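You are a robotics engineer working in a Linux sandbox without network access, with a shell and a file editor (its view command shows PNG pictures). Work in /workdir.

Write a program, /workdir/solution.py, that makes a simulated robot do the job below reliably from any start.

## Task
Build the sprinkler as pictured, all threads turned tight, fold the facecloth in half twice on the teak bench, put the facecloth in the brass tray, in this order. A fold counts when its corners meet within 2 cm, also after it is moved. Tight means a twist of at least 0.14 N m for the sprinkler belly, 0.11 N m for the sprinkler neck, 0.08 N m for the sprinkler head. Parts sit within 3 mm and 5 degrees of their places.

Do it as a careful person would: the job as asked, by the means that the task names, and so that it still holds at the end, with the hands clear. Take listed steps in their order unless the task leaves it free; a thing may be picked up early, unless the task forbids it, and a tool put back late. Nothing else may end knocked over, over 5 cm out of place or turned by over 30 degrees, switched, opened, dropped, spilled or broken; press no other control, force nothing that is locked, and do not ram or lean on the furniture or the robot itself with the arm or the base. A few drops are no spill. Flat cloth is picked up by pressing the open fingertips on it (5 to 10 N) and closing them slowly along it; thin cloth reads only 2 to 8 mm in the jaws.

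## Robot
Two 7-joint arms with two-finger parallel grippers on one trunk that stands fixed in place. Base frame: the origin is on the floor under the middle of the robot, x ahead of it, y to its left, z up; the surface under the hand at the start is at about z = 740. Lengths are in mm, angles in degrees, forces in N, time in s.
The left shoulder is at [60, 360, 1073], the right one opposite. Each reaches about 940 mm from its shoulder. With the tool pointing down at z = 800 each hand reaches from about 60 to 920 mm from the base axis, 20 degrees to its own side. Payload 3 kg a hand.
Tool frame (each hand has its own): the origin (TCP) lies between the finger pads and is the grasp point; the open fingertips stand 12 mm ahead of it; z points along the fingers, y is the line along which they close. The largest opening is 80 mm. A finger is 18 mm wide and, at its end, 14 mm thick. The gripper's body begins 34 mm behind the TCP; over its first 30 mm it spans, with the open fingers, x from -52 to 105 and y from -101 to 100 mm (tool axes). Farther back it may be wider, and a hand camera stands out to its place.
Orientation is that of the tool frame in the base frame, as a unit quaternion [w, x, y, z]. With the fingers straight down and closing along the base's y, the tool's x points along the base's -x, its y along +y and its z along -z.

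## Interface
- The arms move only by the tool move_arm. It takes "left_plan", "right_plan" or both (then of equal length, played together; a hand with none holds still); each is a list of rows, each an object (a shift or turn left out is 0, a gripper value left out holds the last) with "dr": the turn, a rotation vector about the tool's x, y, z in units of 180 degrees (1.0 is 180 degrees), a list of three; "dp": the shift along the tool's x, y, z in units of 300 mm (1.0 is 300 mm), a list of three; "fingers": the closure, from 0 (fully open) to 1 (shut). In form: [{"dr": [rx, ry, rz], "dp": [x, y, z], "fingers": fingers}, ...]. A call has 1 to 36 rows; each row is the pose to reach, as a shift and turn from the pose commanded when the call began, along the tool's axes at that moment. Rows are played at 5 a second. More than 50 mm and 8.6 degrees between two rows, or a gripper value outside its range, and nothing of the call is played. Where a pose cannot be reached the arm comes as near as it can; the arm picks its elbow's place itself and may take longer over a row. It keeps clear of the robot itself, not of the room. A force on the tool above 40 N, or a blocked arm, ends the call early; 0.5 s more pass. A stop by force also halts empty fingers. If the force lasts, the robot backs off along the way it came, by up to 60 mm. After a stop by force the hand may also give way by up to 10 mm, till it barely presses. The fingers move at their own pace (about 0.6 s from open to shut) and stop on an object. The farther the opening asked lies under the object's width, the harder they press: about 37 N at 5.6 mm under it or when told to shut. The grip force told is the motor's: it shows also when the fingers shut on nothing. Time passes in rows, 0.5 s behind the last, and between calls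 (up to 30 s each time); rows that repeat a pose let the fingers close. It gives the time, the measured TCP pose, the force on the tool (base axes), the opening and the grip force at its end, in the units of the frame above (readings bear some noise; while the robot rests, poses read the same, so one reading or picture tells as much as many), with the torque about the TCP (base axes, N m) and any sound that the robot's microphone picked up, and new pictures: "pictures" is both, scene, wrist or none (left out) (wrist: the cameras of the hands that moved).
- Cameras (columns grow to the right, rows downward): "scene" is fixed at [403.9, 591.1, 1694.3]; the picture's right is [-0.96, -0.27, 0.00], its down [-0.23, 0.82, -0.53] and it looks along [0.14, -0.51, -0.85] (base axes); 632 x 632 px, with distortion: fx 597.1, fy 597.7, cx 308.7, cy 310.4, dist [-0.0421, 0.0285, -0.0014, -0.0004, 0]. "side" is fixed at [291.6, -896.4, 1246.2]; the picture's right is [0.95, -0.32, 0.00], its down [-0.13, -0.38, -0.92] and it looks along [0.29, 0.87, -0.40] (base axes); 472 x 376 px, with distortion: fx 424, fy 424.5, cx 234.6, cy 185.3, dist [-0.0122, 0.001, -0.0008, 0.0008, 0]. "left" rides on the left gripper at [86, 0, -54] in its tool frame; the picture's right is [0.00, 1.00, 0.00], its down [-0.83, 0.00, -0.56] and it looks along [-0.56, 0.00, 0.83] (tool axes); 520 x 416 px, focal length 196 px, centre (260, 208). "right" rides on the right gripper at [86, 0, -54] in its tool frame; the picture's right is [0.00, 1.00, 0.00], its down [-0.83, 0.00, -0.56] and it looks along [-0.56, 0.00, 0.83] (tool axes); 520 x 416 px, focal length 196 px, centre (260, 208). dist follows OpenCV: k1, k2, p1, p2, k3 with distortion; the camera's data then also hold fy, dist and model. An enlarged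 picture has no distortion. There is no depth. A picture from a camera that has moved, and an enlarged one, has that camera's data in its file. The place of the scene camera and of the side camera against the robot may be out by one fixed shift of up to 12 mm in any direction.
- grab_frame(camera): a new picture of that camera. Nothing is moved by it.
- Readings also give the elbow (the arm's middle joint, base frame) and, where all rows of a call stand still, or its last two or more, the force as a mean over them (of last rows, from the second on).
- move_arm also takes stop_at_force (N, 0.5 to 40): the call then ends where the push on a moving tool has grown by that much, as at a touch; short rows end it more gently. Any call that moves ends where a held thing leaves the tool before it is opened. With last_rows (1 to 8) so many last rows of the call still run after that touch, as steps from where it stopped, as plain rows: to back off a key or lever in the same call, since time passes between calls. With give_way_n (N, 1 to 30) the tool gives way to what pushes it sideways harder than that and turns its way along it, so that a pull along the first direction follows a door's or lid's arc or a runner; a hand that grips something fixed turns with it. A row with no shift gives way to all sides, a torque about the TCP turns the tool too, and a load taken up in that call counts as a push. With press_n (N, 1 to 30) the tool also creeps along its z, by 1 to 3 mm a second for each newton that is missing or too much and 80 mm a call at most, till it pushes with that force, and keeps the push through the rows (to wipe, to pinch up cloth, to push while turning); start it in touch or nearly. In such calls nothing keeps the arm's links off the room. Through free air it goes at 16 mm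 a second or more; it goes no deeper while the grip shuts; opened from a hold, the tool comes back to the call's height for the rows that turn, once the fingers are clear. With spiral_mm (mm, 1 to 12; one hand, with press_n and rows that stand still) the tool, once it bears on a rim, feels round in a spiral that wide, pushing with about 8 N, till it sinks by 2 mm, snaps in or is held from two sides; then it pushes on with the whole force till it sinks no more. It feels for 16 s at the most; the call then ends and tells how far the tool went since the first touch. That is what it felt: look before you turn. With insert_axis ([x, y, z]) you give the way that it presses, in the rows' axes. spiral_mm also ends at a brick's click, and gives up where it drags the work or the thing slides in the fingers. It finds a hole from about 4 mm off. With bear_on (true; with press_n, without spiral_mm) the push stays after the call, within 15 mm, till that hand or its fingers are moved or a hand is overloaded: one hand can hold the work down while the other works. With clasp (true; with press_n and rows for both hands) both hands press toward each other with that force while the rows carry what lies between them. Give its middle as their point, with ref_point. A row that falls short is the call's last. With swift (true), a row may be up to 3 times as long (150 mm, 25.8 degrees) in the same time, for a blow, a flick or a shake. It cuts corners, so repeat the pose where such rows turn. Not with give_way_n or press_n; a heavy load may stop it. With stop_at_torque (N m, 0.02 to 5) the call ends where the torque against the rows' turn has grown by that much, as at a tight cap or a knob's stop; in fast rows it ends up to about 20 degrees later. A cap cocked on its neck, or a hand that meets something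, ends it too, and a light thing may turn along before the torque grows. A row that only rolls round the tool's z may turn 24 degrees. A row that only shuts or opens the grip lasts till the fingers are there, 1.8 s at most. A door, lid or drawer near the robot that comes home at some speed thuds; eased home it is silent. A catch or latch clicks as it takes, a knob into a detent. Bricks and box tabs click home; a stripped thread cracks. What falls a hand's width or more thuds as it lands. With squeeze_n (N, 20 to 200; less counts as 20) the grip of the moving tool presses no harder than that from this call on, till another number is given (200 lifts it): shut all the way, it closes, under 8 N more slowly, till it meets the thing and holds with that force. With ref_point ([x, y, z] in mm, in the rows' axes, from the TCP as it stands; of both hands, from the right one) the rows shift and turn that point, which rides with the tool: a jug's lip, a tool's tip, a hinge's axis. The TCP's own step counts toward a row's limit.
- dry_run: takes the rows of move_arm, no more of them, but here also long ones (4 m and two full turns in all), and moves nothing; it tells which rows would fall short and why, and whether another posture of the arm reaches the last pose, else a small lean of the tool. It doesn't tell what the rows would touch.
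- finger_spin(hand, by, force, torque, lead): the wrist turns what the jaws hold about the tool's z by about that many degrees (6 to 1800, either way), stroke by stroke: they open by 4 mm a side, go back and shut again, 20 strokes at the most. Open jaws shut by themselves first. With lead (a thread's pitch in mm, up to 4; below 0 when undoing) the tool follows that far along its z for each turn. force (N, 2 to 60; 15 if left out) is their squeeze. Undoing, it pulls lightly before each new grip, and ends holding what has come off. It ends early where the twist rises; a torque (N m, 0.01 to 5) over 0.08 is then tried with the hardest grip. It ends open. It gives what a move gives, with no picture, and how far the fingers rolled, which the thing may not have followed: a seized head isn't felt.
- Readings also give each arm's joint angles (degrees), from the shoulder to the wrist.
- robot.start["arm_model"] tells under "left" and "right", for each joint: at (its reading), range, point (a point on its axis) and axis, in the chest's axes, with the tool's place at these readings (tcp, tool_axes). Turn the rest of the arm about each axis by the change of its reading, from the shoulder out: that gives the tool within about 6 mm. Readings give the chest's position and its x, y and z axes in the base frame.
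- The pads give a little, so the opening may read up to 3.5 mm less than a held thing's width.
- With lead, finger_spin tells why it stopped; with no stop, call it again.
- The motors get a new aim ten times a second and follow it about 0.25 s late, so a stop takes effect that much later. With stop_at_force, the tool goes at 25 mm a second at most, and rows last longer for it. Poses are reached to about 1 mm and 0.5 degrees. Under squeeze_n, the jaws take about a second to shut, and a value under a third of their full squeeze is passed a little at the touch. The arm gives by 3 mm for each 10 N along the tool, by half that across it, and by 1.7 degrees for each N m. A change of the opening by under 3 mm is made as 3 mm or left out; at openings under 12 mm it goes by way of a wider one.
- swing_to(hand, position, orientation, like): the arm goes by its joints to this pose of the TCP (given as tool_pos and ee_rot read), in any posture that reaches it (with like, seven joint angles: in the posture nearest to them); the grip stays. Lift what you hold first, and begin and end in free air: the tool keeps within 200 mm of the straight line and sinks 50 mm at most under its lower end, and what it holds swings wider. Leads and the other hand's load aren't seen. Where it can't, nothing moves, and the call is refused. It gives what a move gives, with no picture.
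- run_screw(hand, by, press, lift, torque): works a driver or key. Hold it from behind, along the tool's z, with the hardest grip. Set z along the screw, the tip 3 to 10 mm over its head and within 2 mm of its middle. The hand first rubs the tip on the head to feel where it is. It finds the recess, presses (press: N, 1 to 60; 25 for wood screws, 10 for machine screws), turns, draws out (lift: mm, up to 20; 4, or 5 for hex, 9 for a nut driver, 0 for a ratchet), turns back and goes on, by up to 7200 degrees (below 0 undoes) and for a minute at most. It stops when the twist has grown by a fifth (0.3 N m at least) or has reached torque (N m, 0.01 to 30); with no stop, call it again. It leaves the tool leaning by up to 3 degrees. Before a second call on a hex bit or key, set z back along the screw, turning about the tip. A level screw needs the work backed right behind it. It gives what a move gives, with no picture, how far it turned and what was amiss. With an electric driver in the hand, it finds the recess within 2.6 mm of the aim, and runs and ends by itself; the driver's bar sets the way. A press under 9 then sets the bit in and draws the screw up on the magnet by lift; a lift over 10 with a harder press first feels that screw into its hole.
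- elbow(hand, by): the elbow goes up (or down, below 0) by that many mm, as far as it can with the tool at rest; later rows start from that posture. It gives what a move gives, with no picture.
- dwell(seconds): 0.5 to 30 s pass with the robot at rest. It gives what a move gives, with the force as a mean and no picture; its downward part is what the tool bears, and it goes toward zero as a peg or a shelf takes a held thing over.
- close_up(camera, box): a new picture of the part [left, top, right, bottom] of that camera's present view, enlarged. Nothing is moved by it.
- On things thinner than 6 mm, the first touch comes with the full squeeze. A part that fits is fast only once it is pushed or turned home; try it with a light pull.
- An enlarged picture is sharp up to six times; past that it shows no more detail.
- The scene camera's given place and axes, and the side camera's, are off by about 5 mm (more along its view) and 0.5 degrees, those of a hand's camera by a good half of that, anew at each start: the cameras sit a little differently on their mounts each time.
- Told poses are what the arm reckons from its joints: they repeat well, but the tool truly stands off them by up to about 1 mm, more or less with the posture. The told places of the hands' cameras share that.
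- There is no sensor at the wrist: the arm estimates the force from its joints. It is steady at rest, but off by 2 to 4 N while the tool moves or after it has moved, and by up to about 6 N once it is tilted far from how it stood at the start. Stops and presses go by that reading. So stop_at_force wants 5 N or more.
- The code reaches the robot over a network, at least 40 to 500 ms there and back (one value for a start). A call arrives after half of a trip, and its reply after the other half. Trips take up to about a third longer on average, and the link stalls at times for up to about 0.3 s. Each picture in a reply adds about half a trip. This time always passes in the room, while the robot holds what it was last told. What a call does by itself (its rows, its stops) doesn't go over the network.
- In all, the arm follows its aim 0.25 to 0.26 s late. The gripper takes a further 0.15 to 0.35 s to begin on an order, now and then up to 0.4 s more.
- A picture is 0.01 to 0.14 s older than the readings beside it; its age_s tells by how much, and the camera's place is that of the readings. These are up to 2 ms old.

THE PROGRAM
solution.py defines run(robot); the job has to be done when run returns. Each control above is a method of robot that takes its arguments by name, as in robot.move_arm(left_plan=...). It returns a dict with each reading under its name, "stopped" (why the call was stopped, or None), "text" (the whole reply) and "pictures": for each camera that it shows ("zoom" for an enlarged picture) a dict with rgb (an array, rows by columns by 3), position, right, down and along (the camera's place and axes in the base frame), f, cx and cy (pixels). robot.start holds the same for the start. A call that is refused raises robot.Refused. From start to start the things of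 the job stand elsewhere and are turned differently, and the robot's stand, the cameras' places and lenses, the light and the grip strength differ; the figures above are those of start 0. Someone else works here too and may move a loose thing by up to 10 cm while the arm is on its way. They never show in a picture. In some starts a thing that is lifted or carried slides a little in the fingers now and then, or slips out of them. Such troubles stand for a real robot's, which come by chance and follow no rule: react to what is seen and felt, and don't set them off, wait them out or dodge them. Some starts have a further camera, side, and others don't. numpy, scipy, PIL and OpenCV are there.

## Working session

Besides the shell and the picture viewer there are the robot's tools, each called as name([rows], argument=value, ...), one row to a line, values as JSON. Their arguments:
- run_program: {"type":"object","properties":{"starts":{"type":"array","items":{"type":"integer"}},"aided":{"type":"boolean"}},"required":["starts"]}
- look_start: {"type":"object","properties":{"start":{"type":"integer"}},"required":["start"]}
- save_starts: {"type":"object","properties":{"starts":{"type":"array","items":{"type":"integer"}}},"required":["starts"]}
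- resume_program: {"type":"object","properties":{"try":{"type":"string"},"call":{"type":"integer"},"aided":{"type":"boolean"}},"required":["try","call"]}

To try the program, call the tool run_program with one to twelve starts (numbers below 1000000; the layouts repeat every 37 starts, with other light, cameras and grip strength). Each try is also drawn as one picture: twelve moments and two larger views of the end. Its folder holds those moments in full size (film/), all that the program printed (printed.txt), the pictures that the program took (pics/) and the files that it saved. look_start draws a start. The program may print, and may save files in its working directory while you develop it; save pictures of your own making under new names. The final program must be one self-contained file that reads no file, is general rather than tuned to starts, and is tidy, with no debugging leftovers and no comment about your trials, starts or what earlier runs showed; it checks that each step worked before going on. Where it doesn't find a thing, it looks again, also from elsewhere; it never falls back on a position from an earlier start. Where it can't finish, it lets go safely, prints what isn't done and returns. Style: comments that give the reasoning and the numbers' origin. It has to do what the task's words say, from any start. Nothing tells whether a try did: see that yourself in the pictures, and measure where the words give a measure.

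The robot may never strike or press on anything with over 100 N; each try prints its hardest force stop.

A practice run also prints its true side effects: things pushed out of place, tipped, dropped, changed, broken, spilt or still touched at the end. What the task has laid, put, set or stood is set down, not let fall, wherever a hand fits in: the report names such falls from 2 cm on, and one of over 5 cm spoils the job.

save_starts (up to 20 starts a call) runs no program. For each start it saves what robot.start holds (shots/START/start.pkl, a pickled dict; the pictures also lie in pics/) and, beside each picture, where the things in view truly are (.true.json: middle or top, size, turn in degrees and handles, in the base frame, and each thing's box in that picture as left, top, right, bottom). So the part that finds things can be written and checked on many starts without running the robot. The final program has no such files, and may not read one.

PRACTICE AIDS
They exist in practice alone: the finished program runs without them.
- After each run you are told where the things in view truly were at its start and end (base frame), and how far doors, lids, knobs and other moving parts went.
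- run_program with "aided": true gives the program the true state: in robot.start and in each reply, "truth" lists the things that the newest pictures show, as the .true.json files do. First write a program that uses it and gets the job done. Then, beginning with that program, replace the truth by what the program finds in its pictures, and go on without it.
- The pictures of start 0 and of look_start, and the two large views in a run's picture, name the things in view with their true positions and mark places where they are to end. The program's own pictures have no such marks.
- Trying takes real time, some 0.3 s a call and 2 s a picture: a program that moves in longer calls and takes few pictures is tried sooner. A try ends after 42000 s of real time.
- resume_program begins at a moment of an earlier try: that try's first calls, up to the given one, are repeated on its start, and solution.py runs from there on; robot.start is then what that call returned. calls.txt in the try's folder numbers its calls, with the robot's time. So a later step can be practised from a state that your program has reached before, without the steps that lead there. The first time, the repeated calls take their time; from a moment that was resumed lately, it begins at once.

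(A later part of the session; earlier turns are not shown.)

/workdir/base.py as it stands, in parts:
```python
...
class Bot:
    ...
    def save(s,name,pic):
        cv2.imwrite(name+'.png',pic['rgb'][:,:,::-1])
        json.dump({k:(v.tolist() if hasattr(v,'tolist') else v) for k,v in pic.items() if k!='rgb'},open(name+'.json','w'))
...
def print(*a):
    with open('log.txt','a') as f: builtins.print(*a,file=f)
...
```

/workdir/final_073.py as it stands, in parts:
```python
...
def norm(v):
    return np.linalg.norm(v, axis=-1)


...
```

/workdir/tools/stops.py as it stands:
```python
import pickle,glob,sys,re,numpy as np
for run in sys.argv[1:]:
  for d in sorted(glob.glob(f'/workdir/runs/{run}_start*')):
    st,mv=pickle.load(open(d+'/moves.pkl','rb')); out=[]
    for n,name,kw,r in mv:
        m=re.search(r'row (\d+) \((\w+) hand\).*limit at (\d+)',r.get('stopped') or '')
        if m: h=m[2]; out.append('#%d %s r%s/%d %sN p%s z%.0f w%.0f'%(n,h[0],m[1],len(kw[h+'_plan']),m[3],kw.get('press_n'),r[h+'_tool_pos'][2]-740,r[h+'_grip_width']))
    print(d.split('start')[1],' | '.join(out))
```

run_program(starts=[223,224,226,227,229,230,231,233,243,245,253,254])

```text
start 223: the program ran to its end; ended at 1291 s after 639 calls; force stops 0; side effects: none; picture: runs/073_start223/film.png
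truly, at the start (base frame, mm): sprinkler foot middle [551.0, 244.0, 769.0], turned -90.0 degrees; sieve thimble middle [470.0, 436.0, 749.0], turned -124.0 degrees; petal collar middle [454.0, 320.0, 755.0], turned 81.0 degrees; sprinkler belly middle [651.0, 331.0, 776.0], turned -99.0 degrees; sprinkler neck middle [541.0, 331.0, 761.0], turned -41.0 degrees; sprinkler head middle [443.0, 373.0, 763.0], turned 63.0 degrees; facecloth middle [607.0, -326.0, 760.0], its own corners [[594.0, -218.0, 769.0], [684.0, -247.0, 743.0], [668.0, -283.0, 749.0], [483.0, -332.0, 747.0]], 28% lying open; teak bench top [733.0, 178.0, 740.0], turned -90.0 degrees; towel tray top [532.0, 71.0, 744.0], turned -89.0 degrees; sprinkler board middle [531.0, 306.0, 745.0], turned -90.0 degrees; brass tray middle [532.0, 71.0, 749.0], turned -89.0 degrees; sprinkler leaflet middle [878.0, 156.0, 873.0], turned -99.0 degrees
truly, at the end (base frame, mm): sprinkler foot middle [555.0, 238.0, 769.0], turned 126.0 degrees; sieve thimble middle [555.0, 239.0, 850.0], turned -95.0 degrees; petal collar middle [556.0, 239.0, 910.0], turned 148.0 degrees; sprinkler belly middle [555.0, 238.0, 816.0], turned -161.0 degrees; sprinkler neck middle [555.0, 238.0, 896.0], turned -158.0 degrees; sprinkler head middle [555.0, 238.0, 955.0], turned 143.0 degrees; facecloth middle [535.0, 68.0, 756.0], its own corners [[437.0, 123.0, 764.0], [433.0, 131.0, 757.0], [436.0, 130.0, 749.0], [448.0, 132.0, 747.0]], 26% lying open; teak bench top [733.0, 178.0, 740.0], turned -90.0 degrees; towel tray top [532.0, 71.0, 744.0], turned -89.0 degrees; brass tray middle [532.0, 71.0, 749.0], turned -89.0 degrees; sprinkler board middle [531.0, 306.0, 745.0], turned -90.0 degrees; sprinkler leaflet middle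 [878.0, 156.0, 873.0], turned -99.0 degrees
Done.

start 224: the program ran to its end; ended at 1396 s after 750 calls; force stops 1, the hardest at 51 N; side effects: none; picture: runs/073_start224/film.png
truly, at the start (base frame, mm): sprinkler foot middle [518.0, 261.0, 769.0], turned 10.0 degrees; sieve thimble middle [394.0, 394.0, 762.0], turned 51.0 degrees; petal collar middle [397.0, 349.0, 755.0], turned -93.0 degrees; sprinkler belly middle [638.0, 362.0, 786.0], turned -90.0 degrees; sprinkler neck middle [660.0, 236.0, 761.0], turned -8.0 degrees; sprinkler head middle [472.0, 376.0, 763.0], turned -154.0 degrees; facecloth middle [687.0, -294.0, 759.0], its own corners [[634.0, -196.0, 760.0], [725.0, -187.0, 743.0], [728.0, -241.0, 753.0], [582.0, -333.0, 750.0]], 28% lying open; teak bench top [733.0, 178.0, 740.0], turned -90.0 degrees; towel tray top [535.0, 10.0, 744.0], turned -75.0 degrees; sprinkler board middle [538.0, 307.0, 745.0], turned -90.0 degrees; brass tray middle [535.0, 10.0, 749.0], turned -75.0 degrees
truly, at the end (base frame, mm): sprinkler foot middle [526.0, 263.0, 769.0], turned 169.0 degrees; sieve thimble middle [526.0, 263.0, 850.0], turned -12.0 degrees; petal collar middle [527.0, 263.0, 910.0], turned 148.0 degrees; sprinkler belly middle [526.0, 263.0, 816.0], turned -60.0 degrees; sprinkler neck middle [526.0, 263.0, 896.0], turned -158.0 degrees; sprinkler head middle [526.0, 263.0, 955.0], turned -17.0 degrees; facecloth middle [529.0, 4.0, 756.0], its own corners [[427.0, 37.0, 767.0], [421.0, 45.0, 758.0], [419.0, 44.0, 749.0], [430.0, 45.0, 747.0]], 26% lying open; teak bench top [733.0, 178.0, 740.0], turned -90.0 degrees; towel tray top [535.0, 10.0, 744.0], turned -75.0 degrees; brass tray middle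 [535.0, 10.0, 749.0], turned -75.0 degrees; sprinkler board middle [538.0, 307.0, 745.0], turned -90.0 degrees; sprinkler leaflet middle [877.0, 190.0, 873.0], turned -76.0 degrees
Sprinkler: stopped in row 6 (left hand): the held thing left the tool; the commanded pose is now the measured one.
Sprinkler: stopped in row 7 (left hand): the held thing left the tool; the commanded pose is now the measured one.
Done.

start 226: the program ran to its end; ended at 1380 s after 660 calls; force stops 0; side effects: none; picture: runs/073_start226/film.png
truly, at the start (base frame, mm): sprinkler foot middle [492.0, 117.0, 769.0], turned -73.0 degrees; sieve thimble middle [352.0, 147.0, 752.0], turned -178.0 degrees; petal collar middle [316.0, 86.0, 745.0], turned -83.0 degrees; sprinkler belly middle [499.0, 198.0, 776.0], turned -107.0 degrees; sprinkler neck middle [566.0, 136.0, 761.0], turned 146.0 degrees; sprinkler head middle [383.0, 317.0, 755.0], turned 179.0 degrees; facecloth middle [583.0, -523.0, 760.0], its own corners [[560.0, -424.0, 773.0], [649.0, -425.0, 743.0], [645.0, -485.0, 747.0], [464.0, -555.0, 746.0]], 29% lying open; teak bench top [683.0, 28.0, 740.0], turned -90.0 degrees; towel tray top [462.0, -83.0, 744.0], turned -91.0 degrees; sprinkler leaflet middle [817.0, 83.0, 873.0], turned -84.0 degrees; sprinkler board middle [509.0, 152.0, 745.0], turned -89.0 degrees; brass tray middle [462.0, -83.0, 749.0], turned -91.0 degrees
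truly, at the end (base frame, mm): sprinkler foot middle [489.0, 117.0, 769.0], turned -85.0 degrees; sieve thimble middle [489.0, 118.0, 850.0], turned -93.0 degrees; petal collar middle [488.0, 117.0, 910.0], turned -84.0 degrees; sprinkler belly middle [489.0, 117.0, 816.0], turned -47.0 degrees; sprinkler neck middle [489.0, 117.0, 896.0], turned -31.0 degrees; sprinkler head middle [489.0, 117.0, 955.0], turned -172.0 degrees; facecloth middle [457.0, -85.0, 758.0], its own corners [[362.0, -25.0, 765.0], [356.0, -25.0, 757.0], [359.0, -27.0, 752.0], [363.0, -29.0, 747.0]], 25% lying open; teak bench top [683.0, 28.0, 740.0], turned -90.0 degrees; towel tray top [462.0, -83.0, 744.0], turned -91.0 degrees; brass tray middle [462.0, -83.0, 749.0], turned -91.0 degrees; sprinkler board middle [510.0, 153.0, 745.0], turned -89.0 degrees; sprinkler leaflet middle [817.0, 83.0, 873.0], turned -84.0 degrees
Sprinkler: there was no place to see the head from.
Done.

start 227: the program ran to its end; ended at 1269 s after 578 calls; force stops 0; side effects: none; picture: runs/073_start227/film.png
truly, at the start (base frame, mm): sprinkler foot middle [505.0, 362.0, 769.0], turned -36.0 degrees; sieve thimble middle [390.0, 397.0, 762.0], turned -58.0 degrees; petal collar middle [365.0, 320.0, 755.0], turned 34.0 degrees; sprinkler belly middle [569.0, 269.0, 776.0], turned 14.0 degrees; sprinkler neck middle [384.0, 253.0, 761.0], turned 13.0 degrees; sprinkler head middle [302.0, 299.0, 763.0], turned -170.0 degrees; facecloth middle [597.0, -373.0, 760.0], its own corners [[558.0, -281.0, 775.0], [651.0, -269.0, 743.0], [641.0, -330.0, 765.0], [481.0, -411.0, 747.0]], 30% lying open; teak bench top [633.0, 178.0, 740.0], turned -90.0 degrees; towel tray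 top [452.0, 57.0, 744.0], turned -87.0 degrees; sprinkler leaflet middle [764.0, 133.0, 873.0], turned -81.0 degrees; sprinkler board middle [438.0, 307.0, 745.0], turned -90.0 degrees; brass tray middle [452.0, 57.0, 749.0], turned -87.0 degrees
truly, at the end (base frame, mm): sprinkler foot middle [504.0, 352.0, 769.0], turned -61.0 degrees; sieve thimble middle [504.0, 352.0, 850.0], turned 55.0 degrees; petal collar middle [504.0, 353.0, 910.0], turned -108.0 degrees; sprinkler belly middle [504.0, 352.0, 816.0], turned -79.0 degrees; sprinkler neck middle [504.0, 352.0, 896.0], turned -19.0 degrees; sprinkler head middle [504.0, 352.0, 955.0], turned -118.0 degrees; facecloth middle [448.0, 53.0, 755.0], its own corners [[355.0, 109.0, 765.0], [349.0, 117.0, 757.0], [344.0, 108.0, 751.0], [354.0, 116.0, 747.0]], 26% lying open; teak bench top [633.0, 178.0, 740.0], turned -90.0 degrees; towel tray top [452.0, 57.0, 744.0], turned -87.0 degrees; brass tray middle [452.0, 57.0, 749.0], turned -87.0 degrees; sprinkler board middle [438.0, 307.0, 745.0], turned -90.0 degrees; sprinkler leaflet middle [764.0, 133.0, 873.0], turned -81.0 degrees
Done.

start 229: the program ran to its end; ended at 2117 s after 1007 calls; force stops 0; side effects: none; picture: runs/073_start229/film.png
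truly, at the start (base frame, mm): sprinkler foot middle [629.0, 219.0, 769.0], turned -180.0 degrees; sieve thimble middle [385.0, 373.0, 762.0], turned 128.0 degrees; petal collar middle [467.0, 228.0, 755.0], turned -49.0 degrees; sprinkler belly middle [616.0, 307.0, 776.0], turned -50.0 degrees; sprinkler neck middle [540.0, 267.0, 761.0], turned -30.0 degrees; sprinkler head middle [458.0, 294.0, 763.0], turned 161.0 degrees; facecloth middle [685.0, -406.0, 760.0], its own corners [[686.0, -299.0, 769.0], [771.0, -331.0, 743.0], [745.0, -378.0, 750.0], [567.0, -401.0, 746.0]], 28% lying open; teak bench top [733.0, 128.0, 740.0], turned -90.0 degrees; towel tray top [499.0, 25.0, 744.0], turned -86.0 degrees; sprinkler board middle [532.0, 278.0, 745.0], turned -87.0 degrees; sprinkler leaflet middle [868.0, 131.0, 873.0], turned -101.0 degrees; brass tray middle [499.0, 25.0, 749.0], turned -86.0 degrees
truly, at the end (base frame, mm): sprinkler foot middle [633.0, 212.0, 769.0], turned 145.0 degrees; sieve thimble middle [633.0, 212.0, 850.0], turned -174.0 degrees; petal collar middle [633.0, 213.0, 910.0], turned 55.0 degrees; sprinkler belly middle [633.0, 212.0, 816.0], turned -83.0 degrees; sprinkler neck middle [633.0, 212.0, 896.0], turned 72.0 degrees; sprinkler head middle [633.0, 212.0, 955.0], turned -76.0 degrees; facecloth middle [496.0, 20.0, 756.0], its own corners [[388.0, 69.0, 755.0], [398.0, 73.0, 766.0], [397.0, 66.0, 747.0], [388.0, 61.0, 750.0]], 27% lying open; teak bench top [733.0, 128.0, 740.0], turned -90.0 degrees; towel tray top [499.0, 25.0, 744.0], turned -86.0 degrees; brass tray middle [499.0, 25.0, 749.0], turned -86.0 degrees; sprinkler board middle [533.0, 278.0, 745.0], turned -87.0 degrees; sprinkler leaflet middle [868.0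, 131.0, 873.0], turned -101.0 degrees
Sprinkler: stopped in row 7 (left hand): the held thing left the tool; the commanded pose is now the measured one.
Facecloth: its corners lay 18 mm apart.
Facecloth: its corners lay 39 mm apart.
Facecloth: it did not hang by a corner.
Facecloth: no corner trailed.
Facecloth: it hung in a tangle.
Done.

start 230: the program ran to its end; ended at 1386 s after 753 calls; force stops 0; side effects: none; picture: runs/073_start230/film.png
truly, at the start (base frame, mm): sprinkler foot middle [486.0, 247.0, 769.0], turned 90.0 degrees; sieve thimble middle [304.0, 350.0, 752.0], turned -159.0 degrees; petal collar middle [567.0, 356.0, 755.0], turned -159.0 degrees; sprinkler belly middle [572.0, 251.0, 776.0], turned 172.0 degrees; sprinkler neck middle [457.0, 167.0, 761.0], turned -38.0 degrees; sprinkler head middle [296.0, 164.0, 753.0], turned 156.0 degrees; facecloth middle [590.0, -379.0, 761.0], its own corners [[573.0, -278.0, 772.0], [662.0, -291.0, 743.0], [643.0, -340.0, 749.0], [469.0, -396.0, 749.0]], 27% lying open; teak bench top [683.0, 128.0, 740.0], turned -90.0 degrees; towel tray top [524.0, -41.0, 744.0], turned -94.0 degrees; sprinkler leaflet middle [815.0, 180.0, 873.0], turned -83.0 degrees; sprinkler board middle [492.0, 269.0, 745.0], turned -88.0 degrees; brass tray middle [524.0, -41.0, 749.0], turned -94.0 degrees
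truly, at the end (base frame, mm): sprinkler foot middle [495.0, 243.0, 769.0], turned 104.0 degrees; sieve thimble middle [495.0, 243.0, 850.0], turned -155.0 degrees; petal collar middle [494.0, 243.0, 910.0], turned -51.0 degrees; sprinkler belly middle [495.0, 243.0, 816.0], turned -55.0 degrees; sprinkler neck middle [495.0, 243.0, 896.0], turned -132.0 degrees; sprinkler head middle [495.0, 243.0, 955.0], turned -150.0 degrees; facecloth middle [521.0, -45.0, 759.0], its own corners [[435.0, 21.0, 767.0], [429.0, 21.0, 757.0], [422.0, 14.0, 750.0], [430.0, 18.0, 747.0]], 26% lying open; teak bench top [683.0, 128.0, 740.0], turned -90.0 degrees; towel tray top [524.0, -41.0, 744.0], turned -94.0 degrees; brass tray middle [524.0, -41.0, 749.0], turned -94.0 degrees; sprinkler board middle [492.0, 269.0, 745.0], turned -88.0 degrees; sprinkler leaflet middle [815.0, 180.0, 873.0], turned -83.0 degrees
Sprinkler: the thimble is not properly in the hand.
Done.

start 231: the program ran to its end; ended at 1600 s after 785 calls; force stops 0; side effects: none; picture: runs/073_start231/film.png
truly, at the start (base frame, mm): sprinkler foot middle [577.0, 184.0, 769.0], turned -15.0 degrees; sieve thimble middle [527.0, 280.0, 762.0], turned -18.0 degrees; petal collar middle [434.0, 223.0, 752.0], turned 155.0 degrees; sprinkler belly middle [697.0, 212.0, 776.0], turned -81.0 degrees; sprinkler neck middle [696.0, 153.0, 761.0], turned -38.0 degrees; sprinkler head middle [427.0, 300.0, 753.0], turned -108.0 degrees; facecloth middle [730.0, -378.0, 760.0], its own corners [[729.0, -265.0, 765.0], [814.0, -305.0, 743.0], [790.0, -355.0, 748.0], [614.0, -367.0, 748.0]], 28% lying open; teak bench top [783.0, 78.0, 740.0], turned -90.0 degrees; towel tray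 top [619.0, -31.0, 744.0], turned -90.0 degrees; sprinkler board middle [588.0, 207.0, 745.0], turned -90.0 degrees; brass tray middle [619.0, -31.0, 749.0], turned -90.0 degrees; sprinkler leaflet middle [941.0, 63.0, 873.0], turned -105.0 degrees
truly, at the end (base frame, mm): sprinkler foot middle [577.0, 183.0, 769.0], turned -29.0 degrees; sieve thimble middle [577.0, 184.0, 850.0], turned 151.0 degrees; petal collar middle [577.0, 184.0, 910.0], turned -165.0 degrees; sprinkler belly middle [577.0, 183.0, 816.0], turned -89.0 degrees; sprinkler neck middle [577.0, 183.0, 896.0], turned -11.0 degrees; sprinkler head middle [577.0, 183.0, 955.0], turned -94.0 degrees; facecloth middle [617.0, -33.0, 757.0], its own corners [[517.0, 23.0, 752.0], [523.0, 33.0, 747.0], [522.0, 25.0, 765.0], [522.0, 28.0, 759.0]], 26% lying open; teak bench top [783.0, 78.0, 740.0], turned -90.0 degrees; towel tray top [619.0, -31.0, 744.0], turned -90.0 degrees; brass tray middle [619.0, -31.0, 749.0], turned -90.0 degrees; sprinkler board middle [589.0, 207.0, 745.0], turned -90.0 degrees; sprinkler leaflet middle [941.0, 63.0, 873.0], turned -105.0 degrees
Facecloth: its corners lay 19 mm apart.
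Done.

start 233: the program ran to its end; ended at 1912 s after 829 calls; force stops 0; side effects: none; picture: runs/073_start233/film.png
truly, at the start (base frame, mm): sprinkler foot middle [416.0, 247.0, 769.0], turned 89.0 degrees; sieve thimble middle [276.0, 377.0, 749.0], turned 77.0 degrees; petal collar middle [345.0, 300.0, 755.0], turned 78.0 degrees; sprinkler belly middle [560.0, 371.0, 776.0], turned 62.0 degrees; sprinkler neck middle [486.0, 349.0, 761.0], turned 48.0 degrees; sprinkler head middle [248.0, 256.0, 753.0], turned -29.0 degrees; facecloth middle [503.0, -326.0, 761.0], its own corners [[499.0, -218.0, 770.0], [587.0, -252.0, 743.0], [562.0, -296.0, 749.0], [380.0, -331.0, 747.0]], 26% lying open; teak bench top [633.0, 178.0, 740.0], turned -90.0 degrees; towel tray top [452.0, -3.0, 744.0], turned -86.0 degrees; sprinkler board middle [438.0, 307.0, 745.0], turned -90.0 degrees; brass tray middle [452.0, -3.0, 749.0], turned -86.0 degrees; sprinkler leaflet middle [791.0, 184.0, 873.0], turned -91.0 degrees
truly, at the end (base frame, mm): sprinkler foot middle [418.0, 249.0, 769.0], turned 1.0 degrees; sieve thimble middle [418.0, 249.0, 850.0], turned 14.0 degrees; petal collar middle [418.0, 249.0, 910.0], turned -108.0 degrees; sprinkler belly middle [418.0, 249.0, 816.0], turned -112.0 degrees; sprinkler neck middle [418.0, 249.0, 896.0], turned -99.0 degrees; sprinkler head middle [418.0, 249.0, 955.0], turned 102.0 degrees; facecloth middle [449.0, -5.0, 756.0], its own corners [[345.0, 46.0, 750.0], [355.0, 53.0, 747.0], [352.0, 50.0, 764.0], [342.0, 52.0, 756.0]], 26% lying open; teak bench top [633.0, 178.0, 740.0], turned -90.0 degrees; towel tray top [452.0, -3.0, 744.0], turned -86.0 degrees; brass tray middle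 [452.0, -3.0, 749.0], turned -86.0 degrees; sprinkler leaflet middle [791.0, 184.0, 873.0], turned -91.0 degrees; sprinkler board middle [439.0, 307.0, 745.0], turned -90.0 degrees
Facecloth: a part of it had turned over.
Facecloth: its halves fell the wrong way round.
Done.

start 243: the program ran to its end; ended at 1986 s after 974 calls; force stops 0; side effects: none; picture: runs/073_start243/film.png
truly, at the start (base frame, mm): sprinkler foot middle [495.0, 368.0, 769.0], turned -75.0 degrees; sieve thimble middle [437.0, 447.0, 762.0], turned -19.0 degrees; petal collar middle [511.0, 445.0, 755.0], turned -128.0 degrees; sprinkler belly middle [583.0, 423.0, 776.0], turned 159.0 degrees; sprinkler neck middle [578.0, 344.0, 763.0], turned 157.0 degrees; sprinkler head middle [403.0, 326.0, 763.0], turned 52.0 degrees; facecloth middle [681.0, -278.0, 761.0], its own corners [[667.0, -171.0, 768.0], [755.0, -193.0, 743.0], [740.0, -242.0, 747.0], [563.0, -283.0, 746.0]], 27% lying open; teak bench top [683.0, 228.0, 740.0], turned -90.0 degrees; towel tray top [480.0, 93.0, 744.0], turned -90.0 degrees; sprinkler board middle [488.0, 357.0, 745.0], turned -90.0 degrees; sprinkler leaflet middle [829.0, 282.0, 873.0], turned -86.0 degrees; brass tray middle [480.0, 93.0, 749.0], turned -90.0 degrees
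truly, at the end (base frame, mm): sprinkler foot middle [497.0, 364.0, 769.0], turned -156.0 degrees; sieve thimble middle [497.0, 364.0, 850.0], turned 139.0 degrees; petal collar middle [497.0, 364.0, 910.0], turned -167.0 degrees; sprinkler belly middle [497.0, 364.0, 816.0], turned 7.0 degrees; sprinkler neck middle [497.0, 364.0, 896.0], turned 0.0 degrees; sprinkler head middle [497.0, 364.0, 955.0], turned 121.0 degrees; facecloth middle [471.0, 90.0, 756.0], its own corners [[380.0, 154.0, 765.0], [370.0, 156.0, 756.0], [371.0, 151.0, 750.0], [382.0, 158.0, 747.0]], 26% lying open; teak bench top [683.0, 228.0, 740.0], turned -90.0 degrees; towel tray top [480.0, 93.0, 744.0], turned -90.0 degrees; brass tray middle [480.0, 93.0, 749.0], turned -90.0 degrees; sprinkler board middle [488.0, 357.0, 745.0], turned -90.0 degrees; sprinkler leaflet middle [829.0, 282.0, 873.0], turned -86.0 degrees
Facecloth: its corners lay 39 mm apart.
Facecloth: no third corner was seen.
Facecloth: no third corner was seen.
Facecloth: its halves fell the wrong way round.
Done.

start 245: the program ran to its end; ended at 2551 s after 1225 calls; force stops 0; side effects: none; picture: runs/073_start245/film.png
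truly, at the start (base frame, mm): sprinkler foot middle [429.0, 279.0, 769.0], turned 85.0 degrees; sieve thimble middle [283.0, 267.0, 749.0], turned -78.0 degrees; petal collar middle [375.0, 349.0, 755.0], turned -92.0 degrees; sprinkler belly middle [530.0, 311.0, 776.0], turned -92.0 degrees; sprinkler neck middle [408.0, 398.0, 761.0], turned -53.0 degrees; sprinkler head middle [310.0, 507.0, 753.0], turned -9.0 degrees; facecloth middle [564.0, -273.0, 761.0], its own corners [[520.0, -177.0, 775.0], [616.0, -169.0, 743.0], [592.0, -229.0, 766.0], [452.0, -315.0, 747.0]], 29% lying open; teak bench top [633.0, 228.0, 740.0], turned -90.0 degrees; towel tray top [411.0, 94.0, 744.0], turned -89.0 degrees; sprinkler board middle [445.0, 356.0, 745.0], turned -89.0 degrees; sprinkler leaflet middle [757.0, 225.0, 873.0], turned -90.0 degrees; brass tray middle [411.0, 94.0, 749.0], turned -89.0 degrees
truly, at the end (base frame, mm): sprinkler foot middle [434.0, 279.0, 769.0], turned 0.0 degrees; sieve thimble middle [434.0, 279.0, 850.0], turned 37.0 degrees; petal collar middle [435.0, 279.0, 910.0], turned 22.0 degrees; sprinkler belly middle [434.0, 279.0, 816.0], turned 62.0 degrees; sprinkler neck middle [435.0, 279.0, 896.0], turned 168.0 degrees; sprinkler head middle [435.0, 278.0, 955.0], turned 125.0 degrees; facecloth middle [408.0, 92.0, 758.0], its own corners [[305.0, 148.0, 757.0], [312.0, 148.0, 764.0], [311.0, 141.0, 747.0], [311.0, 146.0, 752.0]], 25% lying open; teak bench top [633.0, 228.0, 740.0], turned -90.0 degrees; towel tray top [411.0, 94.0, 744.0], turned -89.0 degrees; brass tray middle [411.0, 94.0, 749.0], turned -89.0 degrees; sprinkler leaflet middle [757.0, 225.0, 873.0], turned -90.0 degrees; sprinkler board middle [445.0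, 356.0, 745.0], turned -89.0 degrees
Facecloth: its corners lay 19 mm apart.
Facecloth: no third corner was seen.
Facecloth: the scoop missed a layer.
Facecloth: its halves fell the wrong way round.
Facecloth: its corners lay 65 mm apart.
Done.

start 253: the program ran to its end; ended at 1172 s after 620 calls; force stops 0; side effects: none; picture: runs/073_start253/film.png
truly, at the start (base frame, mm): sprinkler foot middle [493.0, 297.0, 769.0], turned 72.0 degrees; sieve thimble middle [463.0, 401.0, 762.0], turned -18.0 degrees; petal collar middle [380.0, 209.0, 755.0], turned 128.0 degrees; sprinkler belly middle [614.0, 334.0, 776.0], turned -25.0 degrees; sprinkler neck middle [527.0, 372.0, 804.0], turned -89.0 degrees; sprinkler head middle [388.0, 386.0, 763.0], turned -163.0 degrees; facecloth middle [652.0, -316.0, 760.0], its own corners [[578.0, -232.0, 768.0], [665.0, -201.0, 743.0], [690.0, -255.0, 746.0], [556.0, -398.0, 750.0]], 29% lying open; teak bench top [733.0, 178.0, 740.0], turned -90.0 degrees; towel tray top [550.0, 25.0, 744.0], turned -74.0 degrees; sprinkler board middle [523.0, 304.0, 745.0], turned -89.0 degrees; brass tray middle [550.0, 25.0, 749.0], turned -74.0 degrees; sprinkler leaflet middle [848.0, 244.0, 873.0], turned -93.0 degrees
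truly, at the end (base frame, mm): sprinkler foot middle [503.0, 302.0, 769.0], turned 109.0 degrees; sieve thimble middle [504.0, 301.0, 850.0], turned -175.0 degrees; petal collar middle [503.0, 302.0, 910.0], turned -32.0 degrees; sprinkler belly middle [503.0, 302.0, 816.0], turned 3.0 degrees; sprinkler neck middle [503.0, 302.0, 896.0], turned 83.0 degrees; sprinkler head middle [503.0, 302.0, 955.0], turned -167.0 degrees; facecloth middle [551.0, 21.0, 756.0], its own corners [[435.0, 45.0, 758.0], [442.0, 47.0, 766.0], [442.0, 45.0, 747.0], [436.0, 43.0, 752.0]], 26% lying open; teak bench top [733.0, 178.0, 740.0], turned -90.0 degrees; towel tray top [550.0, 25.0, 744.0], turned -74.0 degrees; brass tray middle [550.0, 25.0, 749.0], turned -74.0 degrees; sprinkler board middle [524.0, 304.0, 745.0], turned -89.0 degrees; sprinkler leaflet middle [848.0, 244.0, 873.0], turned -93.0 degrees
Sprinkler: stopped in row 9 (left hand): the held thing left the tool; the commanded pose is now the measured one.
Done.

start 254: the program ran to its end; ended at 1084 s after 575 calls; force stops 0; side effects: none; picture: runs/073_start254/film.png
truly, at the start (base frame, mm): sprinkler foot middle [497.0, 190.0, 769.0], turned 62.0 degrees; sieve thimble middle [395.0, 361.0, 762.0], turned -160.0 degrees; petal collar middle [339.0, 168.0, 755.0], turned 40.0 degrees; sprinkler belly middle [525.0, 286.0, 776.0], turned -98.0 degrees; sprinkler neck middle [441.0, 327.0, 804.0], turned -94.0 degrees; sprinkler head middle [351.0, 282.0, 763.0], turned -100.0 degrees; facecloth middle [569.0, -425.0, 760.0], its own corners [[542.0, -322.0, 761.0], [627.0, -328.0, 743.0], [614.0, -379.0, 750.0], [454.0, -451.0, 750.0]], 27% lying open; teak bench top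 [633.0, 128.0, 740.0], turned -90.0 degrees; towel tray top [453.0, -14.0, 744.0], turned -98.0 degrees; sprinkler board middle [431.0, 260.0, 745.0], turned -94.0 degrees; sprinkler leaflet middle [782.0, 193.0, 873.0], turned -93.0 degrees; brass tray middle [453.0, -14.0, 749.0], turned -98.0 degrees
truly, at the end (base frame, mm): sprinkler foot middle [501.0, 184.0, 769.0], turned -55.0 degrees; sieve thimble middle [501.0, 184.0, 850.0], turned 57.0 degrees; petal collar middle [501.0, 185.0, 910.0], turned -176.0 degrees; sprinkler belly middle [501.0, 184.0, 816.0], turned 18.0 degrees; sprinkler neck middle [501.0, 184.0, 896.0], turned -74.0 degrees; sprinkler head middle [501.0, 184.0, 955.0], turned -122.0 degrees; facecloth middle [450.0, -15.0, 756.0], its own corners [[371.0, 58.0, 768.0], [361.0, 64.0, 756.0], [369.0, 64.0, 752.0], [367.0, 61.0, 747.0]], 26% lying open; teak bench top [633.0, 128.0, 740.0], turned -90.0 degrees; towel tray top [453.0, -14.0, 744.0], turned -98.0 degrees; brass tray middle [453.0, -14.0, 749.0], turned -98.0 degrees; sprinkler leaflet middle [782.0, 193.0, 873.0], turned -93.0 degrees; sprinkler board middle [432.0, 260.0, 745.0], turned -94.0 degrees
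Done.
```

```bash
cd /workdir && cat > tools/c73.py <<'E'
import numpy as np, itertools
C={223:[[437,123,764],[433,131,757],[436,130,749],[448,132,747]],
224:[[427,37,767],[421,45,758],[419,44,749],[430,45,747]],
226:[[362,-25,765],[356,-25,757],[359,-27,752],[363,-29,747]],
227:[[355,109,765],[349,117,757],[344,108,751],[354,116,747]],
229:[[388,69,755],[398,73,766],[397,66,747],[388,61,750]],
230:[[435,21,767],[429,21,757],[422,14,750],[430,18,747]],
231:[[517,23,752],[523,33,747],[522,25,765],[522,28,759]],
233:[[345,46,750],[355,53,747],[352,50,764],[342,52,756]],
243:[[380,154,765],[370,156,756],[371,151,750],[382,158,747]],
245:[[305,148,757],[312,148,764],[311,141,747],[311,146,752]],
253:[[435,45,758],[442,47,766],[442,45,747],[436,43,752]],
254:[[371,58,768],[361,64,756],[369,64,752],[367,61,747]]}
for k,c in C.items():
    c=np.array(c,float)
    P=list(itertools.combinations(range(4),2))
    d2=[np.linalg.norm((c[i]-c[j])[:2]) for i,j in P]; d3=[np.linalg.norm(c[i]-c[j]) for i,j in P]
    print(k,'plane %.1f'%max(d2),'3D %.1f'%max(d3),P[int(np.argmax(d3))],' '.join('%d%d:%.0f'%(*p,d) for p,d in zip(P,d3)))
E
python3 tools/c73.py; python3 tools/stops.py 073
```

```text
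223 plane 15.0 3D 22.2 (0, 3) 01:11 02:17 03:22 12:9 13:18 23:12
224 plane 11.0 3D 21.7 (0, 3) 01:13 02:21 03:22 12:9 13:14 23:11
226 plane 8.1 3D 18.5 (0, 3) 01:10 02:13 03:18 12:6 13:13 23:7
227 plane 12.8 3D 19.3 (0, 3) 01:13 02:18 03:19 12:12 13:11 23:13
229 plane 15.6 3D 22.4 (1, 3) 01:15 02:12 03:9 12:20 13:22 23:11
230 plane 14.8 3D 22.5 (0, 2) 01:12 02:23 03:21 12:12 13:10 23:9
231 plane 11.7 3D 19.7 (1, 2) 01:13 02:14 03:10 12:20 13:13 23:7
233 plane 13.0 3D 17.5 (1, 2) 01:13 02:16 03:9 12:18 13:16 23:13
243 plane 13.0 3D 18.5 (0, 3) 01:14 02:18 03:19 12:8 13:15 23:13
245 plane 9.2 3D 18.4 (1, 2) 01:10 02:14 03:8 12:18 13:12 23:7
253 plane 7.3 3D 19.1 (1, 2) 01:11 02:13 03:6 12:19 13:16 23:8
254 plane 11.7 3D 21.6 (0, 3) 01:17 02:17 03:22 12:9 13:11 23:6Traceback (most recent call last):
  File "/workdir/tools/stops.py", line 4, in <module>
    st,mv=pickle.load(open(d+'/moves.pkl','rb')); out=[]
                      ~~~~^^^^^^^^^^^^^^^^^^^^^
FileNotFoundError: [Errno 2] No such file or directory: '/workdir/runs/073_start223/moves.pkl'
```

View /workdir/runs/073_start224/film.png

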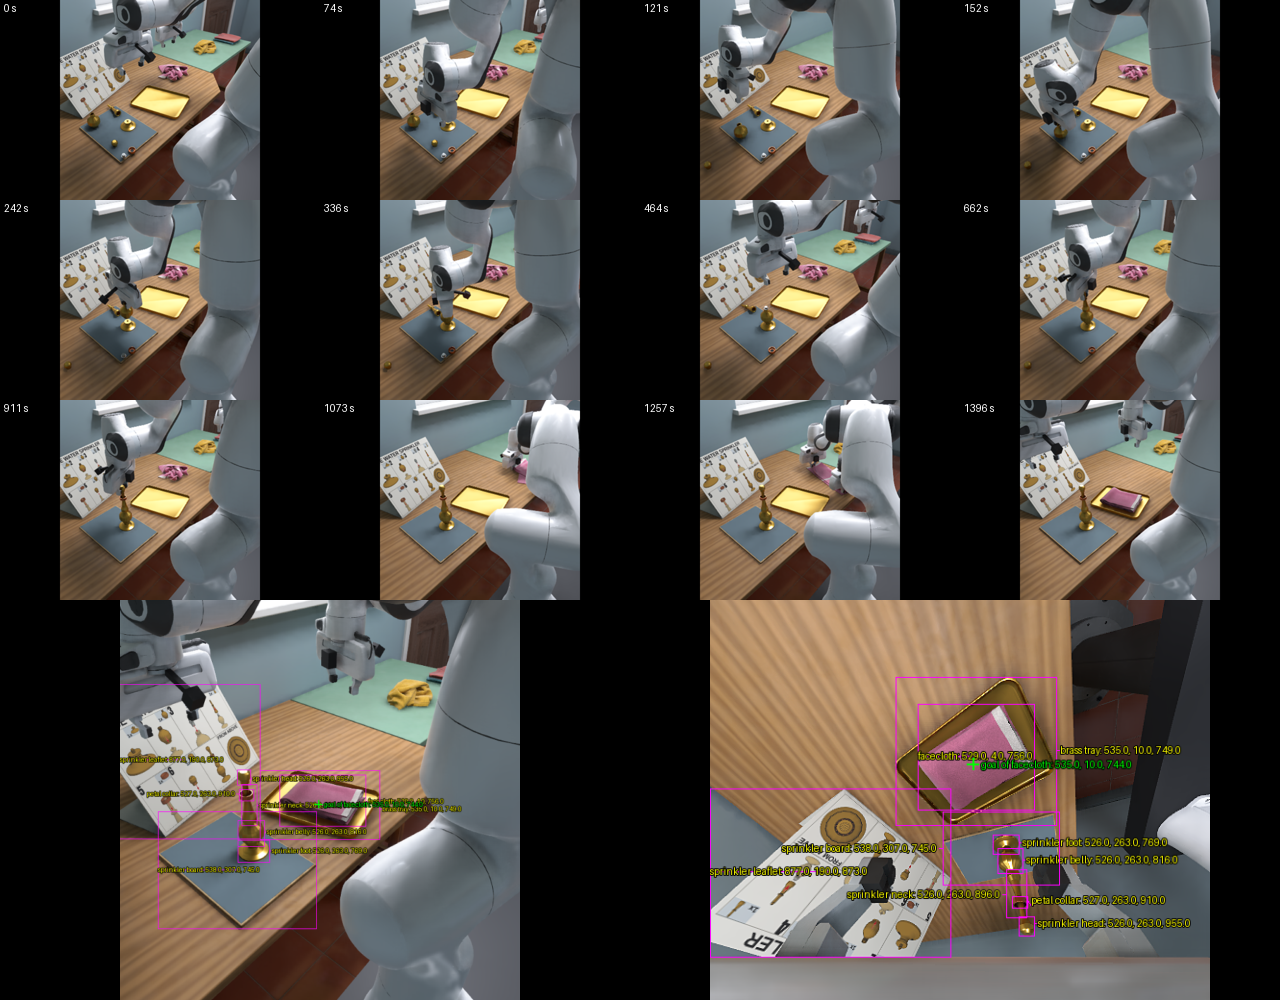

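```bash
cd /workdir && ls runs/073_start224 runs/073_start224/film | head -30; python3 - <<'E'
from PIL import Image, ImageDraw
S=[223,224,226,227,229,230,231,233,243,245,253,254]
W=Image.new('RGB',(1600,1200))
import glob
for i,s in enumerate(S):
    f=sorted(glob.glob(f'/workdir/runs/073_start{s}/film/*'))
    im=Image.open(f'/workdir/runs/073_start{s}/film.png').crop((120,600,520,1000))
    ImageDraw.Draw(im).text((4,4),str(s),fill='white')
    W.paste(im,(400*(i%4),400*(i//4)))
W.save('/workdir/v/end73.png')
E
grep -n -i "force" runs/073_start224/calls.txt | grep -v "stop_at_force" | head -5; head -3 runs/073_start224/calls.txt
```

```text
runs/073_start224:
calls.txt
film
film.png
pics
printed.txt
solution.py

runs/073_start224/film:
00_0s.png
01_74s.png
02_121s.png
03_152s.png
04_242s.png
05_336s.png
06_464s.png
07_662s.png
08_911s.png
09_1073s.png
10_1257s.png
11_1396s.png
1 1.0 s move_arm
2 3.5 s move_arm
3 4.3 s move_arm
```

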